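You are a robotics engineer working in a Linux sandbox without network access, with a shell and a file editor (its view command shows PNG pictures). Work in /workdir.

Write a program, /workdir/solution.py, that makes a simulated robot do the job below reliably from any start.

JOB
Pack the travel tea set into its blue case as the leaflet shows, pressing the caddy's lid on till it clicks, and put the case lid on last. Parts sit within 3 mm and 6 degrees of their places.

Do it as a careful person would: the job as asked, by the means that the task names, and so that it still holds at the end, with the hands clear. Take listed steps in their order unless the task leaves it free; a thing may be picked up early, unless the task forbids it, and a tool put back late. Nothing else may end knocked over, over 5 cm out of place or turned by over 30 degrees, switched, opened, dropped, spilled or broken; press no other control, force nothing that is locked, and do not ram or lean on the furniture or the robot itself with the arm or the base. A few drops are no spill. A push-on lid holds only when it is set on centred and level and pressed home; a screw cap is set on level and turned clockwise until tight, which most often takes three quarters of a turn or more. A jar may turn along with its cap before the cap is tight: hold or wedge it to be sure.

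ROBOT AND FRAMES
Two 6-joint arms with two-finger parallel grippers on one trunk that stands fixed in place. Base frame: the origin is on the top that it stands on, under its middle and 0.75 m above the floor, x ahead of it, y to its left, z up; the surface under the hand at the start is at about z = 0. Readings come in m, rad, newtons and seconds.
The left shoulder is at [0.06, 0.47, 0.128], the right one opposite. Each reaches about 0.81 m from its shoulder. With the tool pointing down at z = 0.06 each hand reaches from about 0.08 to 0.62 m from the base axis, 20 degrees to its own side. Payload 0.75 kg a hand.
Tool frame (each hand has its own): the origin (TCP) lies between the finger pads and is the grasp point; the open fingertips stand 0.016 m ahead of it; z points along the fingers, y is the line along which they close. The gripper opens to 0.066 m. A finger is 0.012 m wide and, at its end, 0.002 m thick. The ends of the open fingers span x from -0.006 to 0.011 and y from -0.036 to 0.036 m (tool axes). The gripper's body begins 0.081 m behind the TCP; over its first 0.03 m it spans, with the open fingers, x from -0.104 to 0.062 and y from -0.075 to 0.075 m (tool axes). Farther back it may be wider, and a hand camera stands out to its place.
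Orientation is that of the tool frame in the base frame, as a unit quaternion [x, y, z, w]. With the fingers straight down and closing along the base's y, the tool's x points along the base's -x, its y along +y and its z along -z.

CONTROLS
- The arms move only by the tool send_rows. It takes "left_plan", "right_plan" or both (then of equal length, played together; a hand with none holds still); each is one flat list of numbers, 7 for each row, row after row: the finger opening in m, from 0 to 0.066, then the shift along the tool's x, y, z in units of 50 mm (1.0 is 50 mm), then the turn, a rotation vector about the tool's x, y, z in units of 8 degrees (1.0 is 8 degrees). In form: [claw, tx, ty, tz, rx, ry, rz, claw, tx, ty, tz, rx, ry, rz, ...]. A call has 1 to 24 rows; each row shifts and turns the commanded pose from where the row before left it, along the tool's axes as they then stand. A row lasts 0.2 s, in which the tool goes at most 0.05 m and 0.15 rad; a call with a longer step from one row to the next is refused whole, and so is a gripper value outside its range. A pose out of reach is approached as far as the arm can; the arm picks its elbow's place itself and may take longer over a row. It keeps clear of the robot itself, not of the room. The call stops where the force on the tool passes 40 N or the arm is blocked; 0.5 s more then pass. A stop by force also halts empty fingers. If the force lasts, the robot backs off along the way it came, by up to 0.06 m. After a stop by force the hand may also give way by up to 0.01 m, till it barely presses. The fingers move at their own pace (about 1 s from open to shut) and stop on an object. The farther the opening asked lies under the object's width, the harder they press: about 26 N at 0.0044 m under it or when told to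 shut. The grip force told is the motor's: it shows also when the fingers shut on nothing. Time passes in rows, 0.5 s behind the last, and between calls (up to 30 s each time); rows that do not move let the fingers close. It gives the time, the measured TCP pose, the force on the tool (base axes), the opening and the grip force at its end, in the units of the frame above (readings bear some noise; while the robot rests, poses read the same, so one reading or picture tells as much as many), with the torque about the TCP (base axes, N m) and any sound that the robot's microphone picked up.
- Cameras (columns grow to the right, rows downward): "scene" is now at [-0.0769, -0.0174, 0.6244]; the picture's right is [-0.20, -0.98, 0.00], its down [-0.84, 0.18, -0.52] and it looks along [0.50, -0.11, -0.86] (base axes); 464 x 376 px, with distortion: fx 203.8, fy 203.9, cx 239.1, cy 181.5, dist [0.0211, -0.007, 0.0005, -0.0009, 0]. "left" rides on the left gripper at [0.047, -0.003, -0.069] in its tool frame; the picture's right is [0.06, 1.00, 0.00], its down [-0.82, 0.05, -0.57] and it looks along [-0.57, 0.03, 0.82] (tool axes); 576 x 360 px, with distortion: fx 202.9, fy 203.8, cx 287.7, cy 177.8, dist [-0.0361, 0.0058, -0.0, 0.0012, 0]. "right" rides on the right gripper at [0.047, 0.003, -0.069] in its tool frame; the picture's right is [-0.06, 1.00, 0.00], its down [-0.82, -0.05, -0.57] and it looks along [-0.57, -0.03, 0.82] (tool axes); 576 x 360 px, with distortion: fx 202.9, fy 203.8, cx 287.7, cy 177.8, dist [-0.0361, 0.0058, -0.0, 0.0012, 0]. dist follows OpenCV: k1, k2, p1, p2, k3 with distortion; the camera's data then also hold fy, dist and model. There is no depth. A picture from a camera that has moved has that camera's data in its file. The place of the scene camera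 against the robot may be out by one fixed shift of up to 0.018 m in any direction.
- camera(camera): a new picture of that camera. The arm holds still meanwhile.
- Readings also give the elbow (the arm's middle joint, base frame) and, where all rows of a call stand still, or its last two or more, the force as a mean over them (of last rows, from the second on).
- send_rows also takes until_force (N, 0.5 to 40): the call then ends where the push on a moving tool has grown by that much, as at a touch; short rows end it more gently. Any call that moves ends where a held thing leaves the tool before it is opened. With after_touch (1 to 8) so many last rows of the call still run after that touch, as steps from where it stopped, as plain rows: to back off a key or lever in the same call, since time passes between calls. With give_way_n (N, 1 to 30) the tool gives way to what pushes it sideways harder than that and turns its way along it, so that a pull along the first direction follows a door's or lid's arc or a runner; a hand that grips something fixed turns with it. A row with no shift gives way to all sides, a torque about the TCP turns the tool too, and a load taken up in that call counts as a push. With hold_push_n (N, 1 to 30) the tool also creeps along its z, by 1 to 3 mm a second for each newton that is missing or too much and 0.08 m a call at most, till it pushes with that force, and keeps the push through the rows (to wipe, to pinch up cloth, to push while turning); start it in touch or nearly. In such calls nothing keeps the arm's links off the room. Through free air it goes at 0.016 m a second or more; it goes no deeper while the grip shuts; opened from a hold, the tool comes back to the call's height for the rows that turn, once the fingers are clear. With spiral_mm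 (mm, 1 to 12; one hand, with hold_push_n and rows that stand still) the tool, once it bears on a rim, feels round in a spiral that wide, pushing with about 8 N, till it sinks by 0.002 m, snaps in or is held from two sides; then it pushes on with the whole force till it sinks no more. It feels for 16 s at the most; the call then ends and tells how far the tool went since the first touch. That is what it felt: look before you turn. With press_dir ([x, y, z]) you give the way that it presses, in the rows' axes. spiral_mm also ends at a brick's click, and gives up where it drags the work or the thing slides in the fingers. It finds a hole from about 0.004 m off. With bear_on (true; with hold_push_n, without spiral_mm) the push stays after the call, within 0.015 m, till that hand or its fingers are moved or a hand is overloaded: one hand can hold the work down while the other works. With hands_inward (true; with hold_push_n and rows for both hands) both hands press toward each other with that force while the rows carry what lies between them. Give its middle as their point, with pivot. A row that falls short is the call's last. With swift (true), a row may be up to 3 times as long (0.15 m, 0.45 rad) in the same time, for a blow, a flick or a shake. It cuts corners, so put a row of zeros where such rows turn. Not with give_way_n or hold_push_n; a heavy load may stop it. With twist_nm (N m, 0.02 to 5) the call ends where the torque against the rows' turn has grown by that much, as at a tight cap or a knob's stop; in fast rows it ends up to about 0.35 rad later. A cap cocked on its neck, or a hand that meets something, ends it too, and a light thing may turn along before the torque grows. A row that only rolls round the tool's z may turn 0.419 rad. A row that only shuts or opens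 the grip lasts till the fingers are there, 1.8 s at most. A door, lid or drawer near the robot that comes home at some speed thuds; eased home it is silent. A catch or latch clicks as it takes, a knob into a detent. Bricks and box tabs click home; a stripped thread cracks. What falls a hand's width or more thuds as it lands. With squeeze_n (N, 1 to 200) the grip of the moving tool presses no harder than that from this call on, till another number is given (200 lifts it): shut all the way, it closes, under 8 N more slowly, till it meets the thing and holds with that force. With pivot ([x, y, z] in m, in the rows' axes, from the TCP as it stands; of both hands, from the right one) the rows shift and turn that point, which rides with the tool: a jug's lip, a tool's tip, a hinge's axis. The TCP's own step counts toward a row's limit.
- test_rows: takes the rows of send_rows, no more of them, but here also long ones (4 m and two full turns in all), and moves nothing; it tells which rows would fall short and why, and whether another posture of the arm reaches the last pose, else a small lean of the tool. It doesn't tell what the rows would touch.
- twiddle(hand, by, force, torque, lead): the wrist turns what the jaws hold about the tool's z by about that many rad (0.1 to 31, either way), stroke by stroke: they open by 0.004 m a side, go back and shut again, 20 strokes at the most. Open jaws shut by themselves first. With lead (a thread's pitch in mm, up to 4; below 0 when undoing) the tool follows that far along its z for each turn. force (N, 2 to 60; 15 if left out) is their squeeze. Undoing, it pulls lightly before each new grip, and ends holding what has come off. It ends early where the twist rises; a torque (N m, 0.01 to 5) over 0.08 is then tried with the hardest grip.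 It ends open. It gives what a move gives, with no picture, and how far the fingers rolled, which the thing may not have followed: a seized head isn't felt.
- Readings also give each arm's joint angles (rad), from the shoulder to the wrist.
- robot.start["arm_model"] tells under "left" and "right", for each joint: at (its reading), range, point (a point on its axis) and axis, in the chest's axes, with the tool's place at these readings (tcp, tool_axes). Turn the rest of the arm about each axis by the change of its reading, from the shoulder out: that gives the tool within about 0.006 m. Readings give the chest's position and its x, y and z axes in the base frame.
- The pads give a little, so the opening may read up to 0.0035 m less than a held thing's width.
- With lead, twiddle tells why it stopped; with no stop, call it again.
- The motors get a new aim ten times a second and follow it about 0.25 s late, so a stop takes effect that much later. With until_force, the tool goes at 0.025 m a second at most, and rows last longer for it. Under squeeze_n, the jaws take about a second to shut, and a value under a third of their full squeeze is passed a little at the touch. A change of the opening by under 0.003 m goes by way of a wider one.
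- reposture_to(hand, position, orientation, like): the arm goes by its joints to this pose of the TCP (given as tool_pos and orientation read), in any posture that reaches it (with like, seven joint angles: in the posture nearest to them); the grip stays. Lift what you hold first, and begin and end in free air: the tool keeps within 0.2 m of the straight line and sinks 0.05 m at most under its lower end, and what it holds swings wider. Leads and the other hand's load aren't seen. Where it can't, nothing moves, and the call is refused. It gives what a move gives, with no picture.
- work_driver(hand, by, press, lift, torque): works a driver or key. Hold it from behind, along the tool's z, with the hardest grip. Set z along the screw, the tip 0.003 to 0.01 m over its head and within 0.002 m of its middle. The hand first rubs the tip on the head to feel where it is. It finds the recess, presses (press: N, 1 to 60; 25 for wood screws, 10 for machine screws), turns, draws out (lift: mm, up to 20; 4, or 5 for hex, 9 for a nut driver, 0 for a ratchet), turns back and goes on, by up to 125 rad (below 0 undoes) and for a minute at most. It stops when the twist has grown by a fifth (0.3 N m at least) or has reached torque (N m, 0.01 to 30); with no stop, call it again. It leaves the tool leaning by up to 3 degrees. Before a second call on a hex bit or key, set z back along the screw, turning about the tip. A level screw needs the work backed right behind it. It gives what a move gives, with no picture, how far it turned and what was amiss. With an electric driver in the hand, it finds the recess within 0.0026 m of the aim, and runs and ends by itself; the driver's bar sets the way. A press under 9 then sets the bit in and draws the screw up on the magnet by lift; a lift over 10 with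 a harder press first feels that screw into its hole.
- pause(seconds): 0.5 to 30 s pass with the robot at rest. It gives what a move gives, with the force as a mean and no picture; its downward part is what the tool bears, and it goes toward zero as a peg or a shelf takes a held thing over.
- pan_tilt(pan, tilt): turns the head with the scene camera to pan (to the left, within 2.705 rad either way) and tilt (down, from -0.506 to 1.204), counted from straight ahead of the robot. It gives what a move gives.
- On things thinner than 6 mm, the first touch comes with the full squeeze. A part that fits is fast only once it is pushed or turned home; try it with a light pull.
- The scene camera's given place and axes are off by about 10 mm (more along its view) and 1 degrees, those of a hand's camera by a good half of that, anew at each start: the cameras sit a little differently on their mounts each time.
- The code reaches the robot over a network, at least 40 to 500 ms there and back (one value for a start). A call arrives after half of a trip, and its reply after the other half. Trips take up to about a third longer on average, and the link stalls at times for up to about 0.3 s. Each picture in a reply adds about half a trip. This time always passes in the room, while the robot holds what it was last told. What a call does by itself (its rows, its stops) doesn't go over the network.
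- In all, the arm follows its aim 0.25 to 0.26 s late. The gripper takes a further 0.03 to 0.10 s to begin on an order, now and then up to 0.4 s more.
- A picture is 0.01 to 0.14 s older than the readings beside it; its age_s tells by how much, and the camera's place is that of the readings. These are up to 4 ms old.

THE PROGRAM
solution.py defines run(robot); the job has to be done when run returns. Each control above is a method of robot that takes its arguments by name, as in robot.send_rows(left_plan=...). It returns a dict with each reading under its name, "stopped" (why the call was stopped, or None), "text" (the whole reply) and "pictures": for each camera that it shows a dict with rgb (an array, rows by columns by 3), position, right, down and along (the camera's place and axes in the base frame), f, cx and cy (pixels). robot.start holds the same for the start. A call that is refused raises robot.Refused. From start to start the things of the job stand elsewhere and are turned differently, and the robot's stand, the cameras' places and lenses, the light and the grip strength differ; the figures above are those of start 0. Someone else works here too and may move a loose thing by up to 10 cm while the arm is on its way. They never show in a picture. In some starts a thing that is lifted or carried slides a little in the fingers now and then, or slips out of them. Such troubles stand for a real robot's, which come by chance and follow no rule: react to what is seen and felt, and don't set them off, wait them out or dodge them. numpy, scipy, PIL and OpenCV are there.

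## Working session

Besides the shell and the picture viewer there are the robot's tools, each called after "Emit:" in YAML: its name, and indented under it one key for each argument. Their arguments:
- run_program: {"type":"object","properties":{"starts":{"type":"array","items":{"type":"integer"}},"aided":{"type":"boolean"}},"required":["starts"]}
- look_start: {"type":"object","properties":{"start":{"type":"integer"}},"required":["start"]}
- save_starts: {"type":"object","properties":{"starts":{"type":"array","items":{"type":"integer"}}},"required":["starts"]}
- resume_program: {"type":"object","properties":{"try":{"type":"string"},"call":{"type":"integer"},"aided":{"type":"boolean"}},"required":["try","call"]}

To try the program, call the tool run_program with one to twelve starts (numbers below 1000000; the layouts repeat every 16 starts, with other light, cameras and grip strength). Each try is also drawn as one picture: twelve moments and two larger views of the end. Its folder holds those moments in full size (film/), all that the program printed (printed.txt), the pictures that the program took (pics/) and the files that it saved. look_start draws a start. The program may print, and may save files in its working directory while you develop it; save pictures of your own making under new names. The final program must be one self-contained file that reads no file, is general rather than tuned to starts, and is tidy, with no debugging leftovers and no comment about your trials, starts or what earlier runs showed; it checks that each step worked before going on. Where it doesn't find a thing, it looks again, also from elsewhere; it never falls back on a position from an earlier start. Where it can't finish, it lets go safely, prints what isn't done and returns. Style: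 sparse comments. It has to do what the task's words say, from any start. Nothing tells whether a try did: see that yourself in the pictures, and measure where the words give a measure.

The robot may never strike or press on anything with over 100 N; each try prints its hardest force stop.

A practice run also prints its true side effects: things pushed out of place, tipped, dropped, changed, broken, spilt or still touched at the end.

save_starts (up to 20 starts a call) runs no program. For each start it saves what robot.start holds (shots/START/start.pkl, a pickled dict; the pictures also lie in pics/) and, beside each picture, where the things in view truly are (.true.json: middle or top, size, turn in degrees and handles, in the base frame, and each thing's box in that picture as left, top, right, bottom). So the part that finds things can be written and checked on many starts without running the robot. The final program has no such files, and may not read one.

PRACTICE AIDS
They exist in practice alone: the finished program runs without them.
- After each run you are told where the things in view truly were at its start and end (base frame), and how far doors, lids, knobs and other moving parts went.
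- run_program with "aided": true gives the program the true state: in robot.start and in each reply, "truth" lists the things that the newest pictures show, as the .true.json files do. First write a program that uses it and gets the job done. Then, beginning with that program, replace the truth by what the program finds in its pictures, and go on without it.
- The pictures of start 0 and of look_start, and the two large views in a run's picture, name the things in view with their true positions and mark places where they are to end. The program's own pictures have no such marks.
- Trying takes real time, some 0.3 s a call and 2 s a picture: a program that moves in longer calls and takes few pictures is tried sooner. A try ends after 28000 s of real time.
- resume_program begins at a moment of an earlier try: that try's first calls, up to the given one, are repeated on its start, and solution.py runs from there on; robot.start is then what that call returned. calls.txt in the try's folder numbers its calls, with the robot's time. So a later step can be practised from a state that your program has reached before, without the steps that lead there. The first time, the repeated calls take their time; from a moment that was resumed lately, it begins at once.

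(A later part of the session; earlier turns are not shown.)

View /workdir/v/a.png

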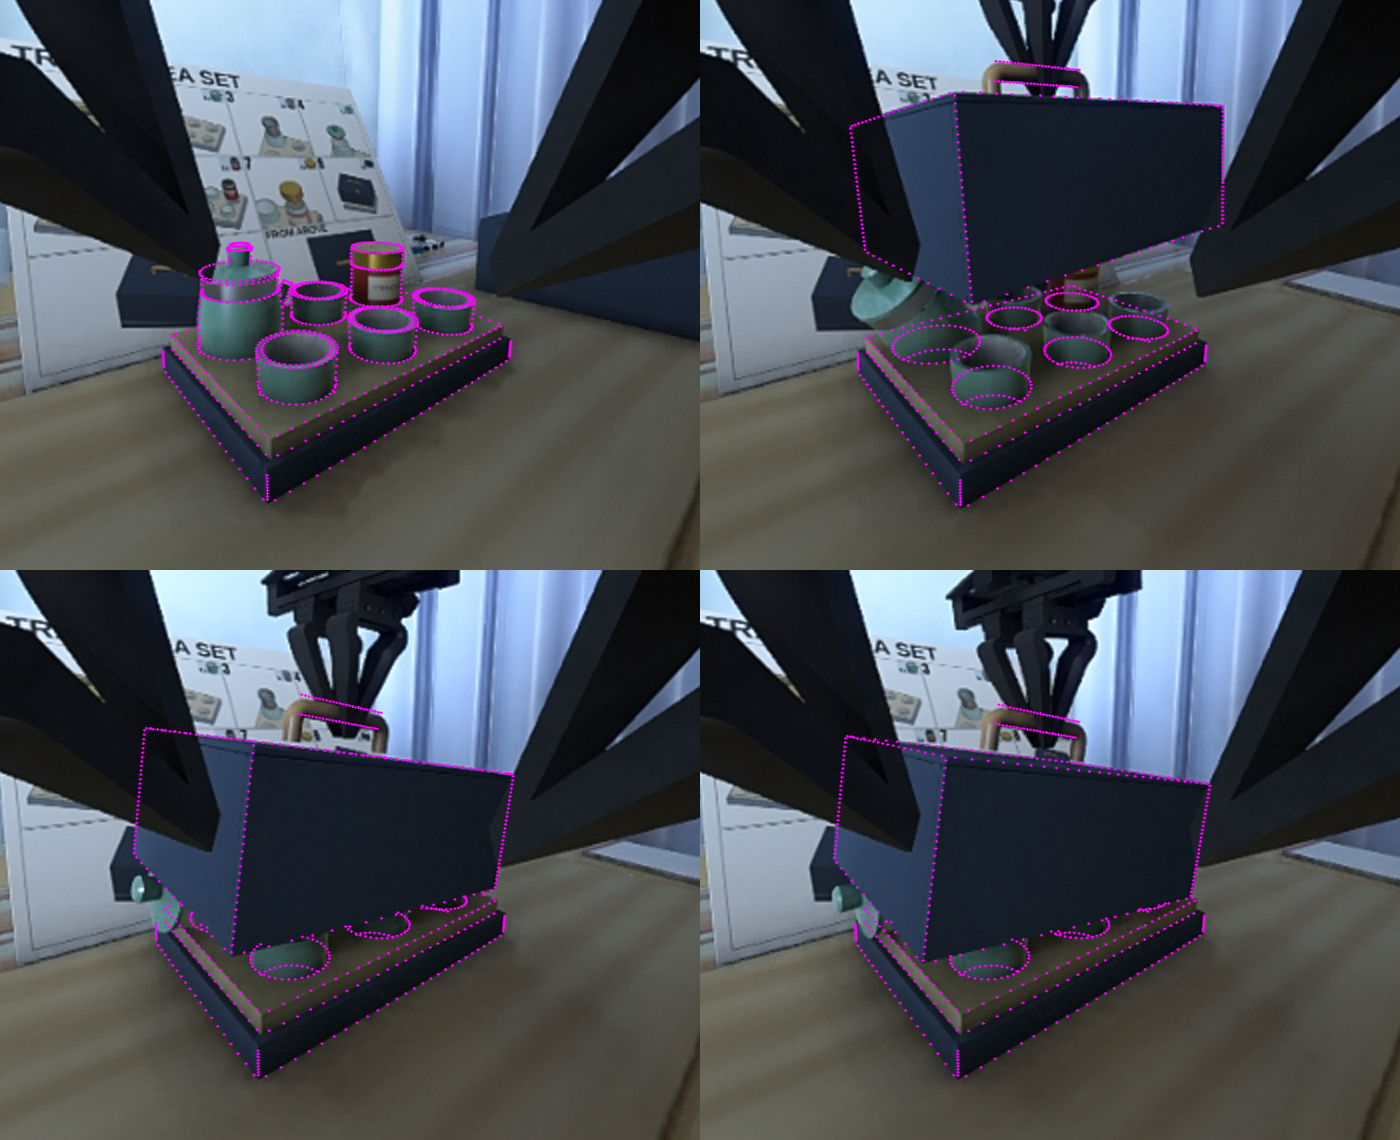

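```bash
cd /workdir && wc -l src/*.py && cat src/60_plan.py src/65_table.py
```

```text
  192 src/10_geom.py
  233 src/20_arm.py
  242 src/30_shapes.py
   86 src/40_vision.py
  274 src/45_search.py
   82 src/50_calib.py
  189 src/60_plan.py
  168 src/65_table.py
  495 src/70_task.py
 1961 total


# ---------------------------------------------------------------- planning

Handling = namedtuple("Handling", "contact tips width entry play")
# height at which the pads touch, height of the fingertips, width there, how deep the part goes into its place, and its play there
HANDLING = {shape: Handling(*np.array(measures) * MM) for shape, measures in {
    TEAPOT: (37, 28, 57, 19, 1.5), STRAINER: (43, 38, 51, 36, 2), TEAPOT_LID: (23, 14.5, 15.6, 7, 1.8), CUP: (38, 26, 45, 19, 1.4),
    CADDY: (45, 34, 45, 19, 1.4), CADDY_LID: (8, 2.5, 46, 10, 1.4), CASE_LID: (112.6, 94, 12, 10, 1.5)}.items()}
Plan = namedtuple("Plan", "cost arm grip goal direct")
YAWS = np.arange(0, 360, 15) * DEG
HOVER, APPROACH, MARGIN, PACE = 12 * MM, 75 * MM, 16 * MM, 20 * MM
BODY = np.array([(x, y, -h) for x in (-20, 20) for y in np.linspace(-75, 75, 9) for h in (78, 102)]
                + [(x, y, -h) for x in (40, 62) for y in (-22, 0, 22) for h in (72, 105)]
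                + [(x, y, -h) for x in (-45, -70, -95, -118) for y in (-25, 0, 25) for h in (95, 145)]
                + [(x, y, -h) for x, y, _ in 35 * RING[::5] for h in (130, 170, 210, 240)]) * MM
ROBOT = [Thing(Post(*post), Pose()) for post in (
    ((0, 0, 0), (0, 0, 0.05), 0.04), ((0, 0, 0), (-0.04, 0, 0.6), 0.022),
    ((0.06, 0.47, -0.05), (0.06, 0.47, 0.08), 0.085), ((0.06, -0.47, -0.05), (0.06, -0.47, 0.08), 0.085))]

HAND_RODS = [Thing(Post(*post), Pose()) for post in (
    ((0, 0, -0.03), (0, 0, -0.25), 0.036), ((0, -0.06, -0.09), (0, 0.06, -0.09), 0.024), ((0.04, 0, -0.105), (-0.095, 0, -0.12), 0.032))]


def hand_points(opening):
    sections = [[np.interp(h, FINGER[:, 0], FINGER[:, k]) for k in range(3)] for h in np.array([-17, -11, -4, 4, 14, 25, 38, 52, 66]) * MM]
    fingers = [(PAD + x * w, side * (opening / 2 + y), -h) for h, w, t in sections for side in (-1, 1) for x in (-1, 0, 1) for y in (0, t)]
    return np.vstack([fingers, BODY])


def gaps(points, obstacles, within=0.03):
    """Distances from the points to the table and to each obstacle that comes near."""
    out = [points[:, 2].min()]
    for thing in pieces(obstacles):
        near = points[norm(points - thing.middle, axis=1) < thing.shape.bound + within]
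        if len(near):
            out.append(thing.distance(near).min())
    return np.array(out)


def wide_opening(shape):
    return min(FULL_OPEN, HANDLING[shape].width + (16 * MM if HANDLING[shape].width > 0.03 else 24 * MM))


def slack_opening(shape):
    return min(FULL_OPEN, HANDLING[shape].width + 8 * MM)


def clearance(shape):
    """How high over its place a part is brought in; the case lid has to clear what is packed."""
    return 85 * MM if shape is CASE_LID else HOVER


def grip_pose(shape, yaw, pitch):
    """The tool's pose in the part's frame. A grip from the side or from below takes the part by its middle."""
    contact, tips = HANDLING[shape][:2]
    if abs(pitch) > 65 * DEG:
        contact, overlap = 0.55 * shape.height, 9 * MM
    else:
        overlap = np.clip((contact - tips - 5.5 * MM * abs(np.sin(pitch))) / np.cos(pitch), 4 * MM, 17 * MM)
    return tool_pose(contact * UP, yaw, pitch) @ Pose((-PAD, 0, overlap - TIP))


def way_in(part, tool):
    return -tool.axis if lying(part) else part.pose.axis


def overlap(part, tool):
    """How far the fingertips reach past the part's top."""
    way = way_in(part, tool)
    return (part.hull @ way).max() - tool((PAD, 0, TIP)) @ way


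def slides(part, tool, angles):
    """Poses that a part may have slid or swung to in the fingers."""
    pad = tool((PAD, 0, TIP / 2))
    swings = [Pose(pad, rot(a * DEG * tool.R[:, 1])) @ Pose(-pad) for a in angles]
    return [part.at((swing @ part.pose).raised(-drop * MM)) for swing in swings for drop in (-4, 0, 5, 10)]


def pitches(part):
    if lying(part):
        angles = np.array([20, 30, 40, 50, 60, 75, 90, 105, 120, 135]) * DEG
        return np.r_[-angles, angles]
    return np.array([-16, -8, 0, 8, 16] if part.shape is CADDY_LID else [-27, -18, -9, 0, 9, 18, 27]) * DEG


def grip_costs(arm, part, tilts, opening, rise, obstacles, landmarks=None):
    """How awkward it is to have the hand on the part there, for each pitch and yaw of the grip."""
    costs = np.full((len(tilts), len(YAWS)), np.inf)
    points, mount = hand_points(opening), arm.true_mount()
    obstacles = [o for o in pieces(obstacles) if o.distance(part.middle) < 0.25]
    for (i, pitch), (j, yaw) in product(enumerate(tilts), enumerate(YAWS)):
        if part.shape is CASE_LID and abs(np.cos(yaw)) > 0.01 or part.shape is TEAPOT and abs(np.cos(yaw)) < 0.6:
            continue
        tool = part.pose @ grip_pose(part.shape, yaw, pitch)
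        way = way_in(part, tool)
        top = tool.shifted(rise * way)
        if abs(tool.R[2, 1]) > 0.6 or tool.axis[2] > -0.45 or not (arm.reaches(tool, 6 * MM) and arm.reaches(top, 3 * MM)):
            continue
        clear = gaps(np.vstack([tool(points) + step * way for step in (0, 0.012, 0.03, APPROACH)]), obstacles)
        if clear.min() < 0.5 * MM:
            continue
        q = arm.joints_for(tool)
        costs[i, j] = (6 * ramp(clear, 12 * MM, 0) ** 2).sum() + (lean(-tool.axis) ** 2).sum() * 3
        costs[i, j] += 8 * tool.R[2, 1] ** 2 if lying(part) else (pitch / (20 * DEG)) ** 2
        costs[i, j] += ramp(arm.stretch(top), 0.56, REACH) ** 2 + 2 * ramp(abs(q[5]), 2.2, 3.0) ** 2
        costs[i, j] += sum(1.5 * np.exp(-norm(tool.minus(old) / np.repeat([0.03, 0.5], 3)) ** 2) for old in arm.tried)
        if landmarks is not None:
            x, y, z = (top @ mount).inv()(landmarks).T
            costs[i, j] += 2 * ramp(np.mean((y > -0.85 * z) & (y < -0.15 * z) & (np.abs(x) < 1.3 * z)), 0.35, 0.05)
    return costs


def best_carry(pick, place, turns):
    """The cheapest grip for a carry: cost, pitch index, yaw index, and the turn in yaw steps added at the goal."""
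    total = np.array([pick + np.roll(place, -turn, axis=1) for turn in turns])
    k, i, j = np.unravel_index(total.argmin(), total.shape)
    return total[k, i, j], i, j, turns[k]


def route(arm, target, obstacles):
    """Way points up, across and down to the target, as low as is clear; if need be, bowed away from the robot."""
    start, points, best = arm.pose, hand_points(max(arm.opening, arm.width)), (3 * MM, None)
    if arm.load:
        points = np.vstack([points, arm.load.hull])
    for bow, height in product((0, 0.06), np.arange(0.06 if arm.load else 0.1, 0.36, 0.012)):
        a, b = (pose.raised(max(height - pose.p[2], 0)) for pose in (start, target))
        across = arm.line(a, b, 0.02)
        ways = [a, across[len(across) // 2].shifted([bow, 0, 0]), b] if bow else [a, b]
        path = [a] + [pose for here, there in zip(ways, ways[1:]) for pose in arm.line(here, there, 0.02)]
        clear = np.inf
        for pose in path:
            clear = min(clear, gaps(arm.eased(pose)(points), obstacles).min())
            if clear < best[0]:
                break
        if clear > MARGIN:
            return [*ways, target]
        if clear > best[0] + 2 * MM:
            best = clear, [*ways, target]
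    if best[1] is None:
        raise Trouble(f"the {arm.name} arm finds no clear way")
    return best[1]


def low_route(arm, target, obstacles, board):
    """Way points that keep the load close over the board and go round what stands there, so that it has not far to fall."""
    stations = [arm.pose, *arm.line(arm.pose, target, PACE)]
    aside = PACE * unit(np.cross(UP, target.p - arm.pose.p))
    load = np.vstack([arm.load.hull, arm.load.pose.p])
    points = np.vstack([hand_points(arm.width), load])
    floor = BOARD_TOP + max(MARGIN, target(load)[:, 2].max() - target(hand_points(arm.width))[:, 2].min() + 4 * MM)

    @cache
    def lowest(i, j):
        pose = stations[i].shifted(j * aside)
        off_board = board.distance(pose(load) * [1, 1, 0]).max() > 0.012
        pose = pose.raised(max(0.045 * off_board, floor) - pose(load)[:, 2].min())
        while pose.p[2] < 0.25:
            gap = gaps(pose(points), obstacles).min()
            if gap > MARGIN - MM:
                return pose if arm.reaches(pose) else None
            pose = pose.raised(max(MARGIN - gap, 6 * MM))
        return None

    goal, queue, done = (len(stations) - 1, 0), [(0.0, 0.0, [(0, 0)])], set()
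    while queue and lowest(0, 0) and lowest(*goal):
        _, cost, cells = heapq.heappop(queue)
        if cells[-1] == goal:
            path = [lowest(*cell) for cell in cells]
            heights = maximum_filter1d([pose.p[2] for pose in path], 3)
            return [pose.raised(z - pose.p[2]) for pose, z in zip(path, heights)] + [target]
        if cells[-1] in done:
            continue
        done.add(cells[-1])
        here = lowest(*cells[-1])
        for cell in ((cells[-1][0] + i, cells[-1][1] + j) for i in (0, 1) for j in (-1, 0, 1)):
            there = lowest(*cell) if cell not in done and cell[0] <= goal[0] and abs(cell[1]) < 7 else None
            if there and abs(arm.joints_for(there)[5] - arm.joints_for(here)[5]) < 1:
                excess = max(pose(load)[:, 2].min() for pose in (here, there)) - floor
                total = cost + norm(there.p - here.p) * (1 + 5 * ramp(excess, 0, 0.04))
                heapq.heappush(queue, (total + norm(there.p - target.p), total, cells + [cell]))
    return None


def vantage(arm, point, distance, yaw, pitch, roll, high=0.4):
    """The tool pose that shows the point that high above the middle of the hand's picture."""
    camera = tool_pose(np.zeros(3), yaw, pitch, roll) @ arm.true_mount()
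    return tool_pose(point - camera(distance * unit(np.array([0, -high, 1]))), yaw, pitch, roll)


# ---------------------------------------------------------------- the table

ORDER = [TEAPOT, STRAINER, TEAPOT_LID, CUP, CUP, CUP, CUP, CADDY, CADDY_LID, CASE_LID]
POCKET_OF = {TEAPOT: [(0, -np.pi / 2)], CADDY: [(1, np.pi)], CUP: [(2, 0), (3, 0), (4, 0), (5, 0)]}
STACKED_ON = {STRAINER: (TEAPOT, 20 * MM), TEAPOT_LID: (STRAINER, 40 * MM), CADDY_LID: (CADDY, 52 * MM)}
RELAY_COST = 5.0
ANY_TURN = range(len(YAWS))


class Table:
    """What is known of the things, and how best to carry them. Slots and packed parts are in the case's frame."""

    def __init__(self, arms):
        self.arms = arms
        self.case, self.board = None, None
        self.fixed, self.loose, self.packed = list(ROBOT), [], []

    def set_case(self, pose):
        self.case = Thing(Group([Thing(CASE, Pose()), *self.packed]), upright(*pose.p[:2], CASE_TOP, pose.yaw))

    def to_do(self):
        return without(ORDER, self.packed)

    def missing(self):
        return without(ORDER, self.packed + self.loose)

    def obstacles(self, but=None):
        return [thing for thing in [self.case, self.board, *self.fixed, *self.loose] if thing and thing is not but]

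    def screens(self, but=None):
        """What may hide a thing from a camera."""
        return [thing for thing in self.obstacles(but) if thing is not self.board and thing not in ROBOT]

    def slots(self, shape):
        if shape is CASE_LID:
            return [upright(0, 0, Case.LEDGE)]
        if shape in STACKED_ON:
            below, height = STACKED_ON[shape]
            return [part.pose.raised(height) for part in self.packed if part.shape is below]
        slots = [upright(*Case.POCKETS[k, :2], Case.FLOOR, yaw) for k, yaw in POCKET_OF[shape]]
        return [slot for slot in slots if all(norm(part.pose.p - slot.p) > 0.02 for part in self.packed)]

    def places(self, centre=(0.25, 0.0), radius=0.56, dropped=False):
        """Where a part may rest: on the table, on the case, in its pockets or, once dropped, on another part."""
        places = grid(radius, 6 * MM) + [centre[0], centre[1], 0]
        places = places[(places[:, 0] > -0.03) & (places[:, 0] < 0.56)]
        for thing in self.fixed:
            places = places[(thing.distance(places + 0.02 * UP) > 0.012) & (thing.distance(places + 0.06 * UP) > 0.0)]
        over = (np.abs(self.case.pose.inv()(places)[:, :2]) < Case.INSERT).all(1)
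        levels = [places[~over], places[over] + (CASE_TOP - 5 * MM) * UP, places[over] + (CASE_TOP + Case.FLOOR) * UP]
        for thing in self.loose + pieces([self.case])[1:] if dropped else ():
            top = places + (thing.hull[:, 2].max() - 5 * MM) * UP
            levels.append(top[thing.distance(top) < 0.024])
        return np.vstack(levels)

    def levelled(self, thing):
        """Takes a part with nothing to lean on as upright. A lying one gets a level y axis."""
        if thing.shape is CASE_LID:
            return thing
        edge = abs((np.abs(self.board.pose.inv()(thing.pose.p)[:2]) - BOARD.half).max())
        near = [other for other in pieces(self.screens()) if norm(other.middle - thing.middle) > 0.015]
        alone = edge > 0.036 and gaps(thing.hull, near)[1:].min(initial=1) > 6 * MM and not self.beyond_board(thing.middle)
        if thing.pose.tilt < (28 if alone else 8 if edge > 0.018 else 4) * DEG:
            return thing.at(stood_up(thing))
        if lying(thing):
            thing = spun(thing, np.arctan2(thing.pose.R[2, 1], thing.pose.R[2, 0]))
            thing.doubt = np.pi if thing.shape in (TEAPOT, CADDY) else 0.0
        return thing

    def discover(self, shapes, views, places):
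        found = search(shapes, views, self.screens(), places[::5] if shapes == [CASE_LID] else places)
        found = [thing for thing in found if thing.score > PLAIN or len(views) > 1]
        self.loose += [self.levelled(oriented(thing, views, self.screens() + [t for t in found if t is not thing])) for thing in found]
        DBG.say('  discover', *[f'{t.shape.name}:{t.score:.2f}' for t in found], *[t.pose.p * 1000 for t in found if len(found) == 1]) #dbg
        return bool(found)

    def at_case(self, thing):
        return self.case.distance(thing.hull).min() < 0.012

    def beyond_board(self, points):
        x, y, _ = np.moveaxis(self.board.pose.inv()(points), -1, 0)
        return np.maximum(np.maximum(x - BOARD.half[0], np.abs(y) - BOARD.half[1]), 0)

    def pick_costs(self, arm, part, tilts, but):
        """Clutter may stand past the board's ends and far edge, so the hand does not lean out that way."""
        sunk = max(-gaps(part.hull, [self.board]).min(), 0)
        costs = grip_costs(arm, part.at(part.pose.raised(sunk)), tilts, wide_opening(part.shape), 0.03, self.obstacles(but))
        wrists = part.pose([[grip_pose(part.shape, yaw, pitch)(-0.15 * UP) for yaw in YAWS] for pitch in tilts])
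        return np.where(self.beyond_board(wrists) > self.beyond_board(part.middle) + 0.06, np.inf, costs)

    def place_costs(self, arm, part, goal, tilts):
        rise = HANDLING[part.shape].entry + clearance(part.shape)
        landmarks = None if part.shape is CASE_LID else self.case.pose(CASE.lines[::9, :3])
        return grip_costs(arm, part.at(goal), tilts, slack_opening(part.shape), rise, self.obstacles(part), landmarks)

    def free_spots(self, part, count):
        """Clear places on the board, near the middle between the arms."""
        spots = self.board.pose(grid(0.35, 0.015))
        spots = spots[(np.abs(self.board.pose.inv()(spots)[:, :2]) < BOARD.half - 0.035).all(1)]
        room = np.min([o.distance(spots + h * UP) for o in self.screens(part) for h in (0.008, 0.025, 0.05)], 0)
        merit = np.minimum(room, 0.07) - 0.3 * np.maximum(np.max([norm(spots - a.shoulder, axis=1) for a in self.arms], 0) - 0.54, 0)
        merit[room < part.shape.radius + 8 * MM] = -np.inf
        chosen = []
        while len(chosen) < count and np.isfinite(merit.max()):
            chosen.append(upright(*spots[merit.argmax()]))
            merit[norm(spots - chosen[-1].p, axis=1) < 0.05] = -np.inf
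        return chosen

    def plan(self, part, aside=None):
        """The best carry to the part's slot, or to a free spot from which a later grip gets there, or to the place aside."""
        shape, slot = part.shape, self.slots(part.shape)[0]
        turns = {TEAPOT: [0], CADDY: [0], CASE_LID: [0, len(YAWS) // 2]}.get(shape, ANY_TURN)
        tilts, level = pitches(part), pitches(part.at(slot))
        pick = {arm: self.pick_costs(arm, part, tilts, part) for arm in self.arms}
        place = {arm: self.place_costs(arm, part, aside or self.case.pose @ slot, level) for arm in self.arms}

        def option(arm, carry, where, extra, direct=False):
            cost, i, j, turn = carry
            return Plan(cost + extra, arm, grip_pose(shape, YAWS[j], tilts[i]), where @ upright(0, 0, 0, YAWS[turn]), direct)

        def cheapest():
            return min([plan.cost for plan in plans], default=np.inf)

        plans = [option(arm, best_carry(pick[arm], place[arm], turns), aside or slot, 0, not aside) for arm in self.arms if not lying(part)]
        spots = self.free_spots(part, 3) if shape is not CASE_LID and cheapest() > RELAY_COST + 3 else []
        stand = [{arm: self.place_costs(arm, part, spot, tilts) for arm in self.arms} for spot in spots]
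        for spot, drop in zip(spots, stand):
            again = {arm: self.pick_costs(arm, part.at(spot), level, part) for arm in self.arms}
            for turn in ANY_TURN:
                onward = min(best_carry(np.roll(again[a], -turn, axis=1), place[a], turns)[0] for a in self.arms)
                plans += [option(arm, best_carry(pick[arm], drop[arm], [turn]), spot, onward + RELAY_COST) for arm in self.arms]
        if lying(part) and cheapest() == np.inf:
            for (spot, drop), heading in product(zip(spots[:2], stand), YAWS[::4]):
                rest = resting(shape, spot.p, rot_z(heading) @ rot_y(np.pi / 2))
                onward = min(best_carry(self.pick_costs(a, part.at(rest), tilts, part), drop[a], ANY_TURN)[0] for a in self.arms)
                plans += [option(arm, best_carry(pick[arm], self.place_costs(arm, part, rest, tilts), ANY_TURN), rest, onward)
                          for arm in self.arms]
        if cheapest() == np.inf:
            self.loose.remove(part)
            raise Trouble(f"neither hand can get the {shape.name} to its place")
        return min(plans, key=lambda plan: plan.cost)

    def rests_for_load(self, arm):
        """Where the hand can stand its load up on the board, the handiest first."""
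        rests, points = [], hand_points(slack_opening(arm.load.shape))
        for spot, yaw in product(self.free_spots(arm.load, 5), YAWS):
            rest = spot @ upright(0, 0, 0, yaw)
            tool = rest @ arm.load.pose.inv()
            if arm.reaches(tool, 3 * MM) and arm.reaches(tool.raised(0.03)):
                clear = gaps(tool(points), self.obstacles())
                if clear.min() > 0:
                    rests.append((ramp(clear, 15 * MM, 0).sum() + 0.2 * norm(arm.joints_for(tool) - arm.q), rest))
        return [rest for _, rest in sorted(rests, key=lambda entry: entry[0])]

    def choose(self, shape):
        """The part for the next slot; of the cups, the one that serves the later slots best too."""
        parts = [thing for thing in self.loose if thing.shape is shape]
        if len(parts) == 1:
            return parts[0]
        level = pitches(Thing(shape, Pose()))
        picks = [[self.pick_costs(arm, part, level, part) for arm in self.arms] for part in parts]
        places = [[self.place_costs(arm, parts[0], self.case.pose @ slot, level) for arm in self.arms] for slot in self.slots(shape)[:len(parts)]]
        cost = np.array([[min(RELAY_COST + 6, *(best_carry(a, b, ANY_TURN)[0] for a, b in zip(pick, place))) for pick in picks] for place in places])
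        cost -= 20 * np.array([part.hull[:, 2].min() > 1.5 * BOARD_TOP for part in parts])
        order = min(permutations(range(len(parts))), key=lambda o: cost[range(len(cost)), o] @ 0.9 ** np.arange(len(cost)))
        return parts[order[0]]
```

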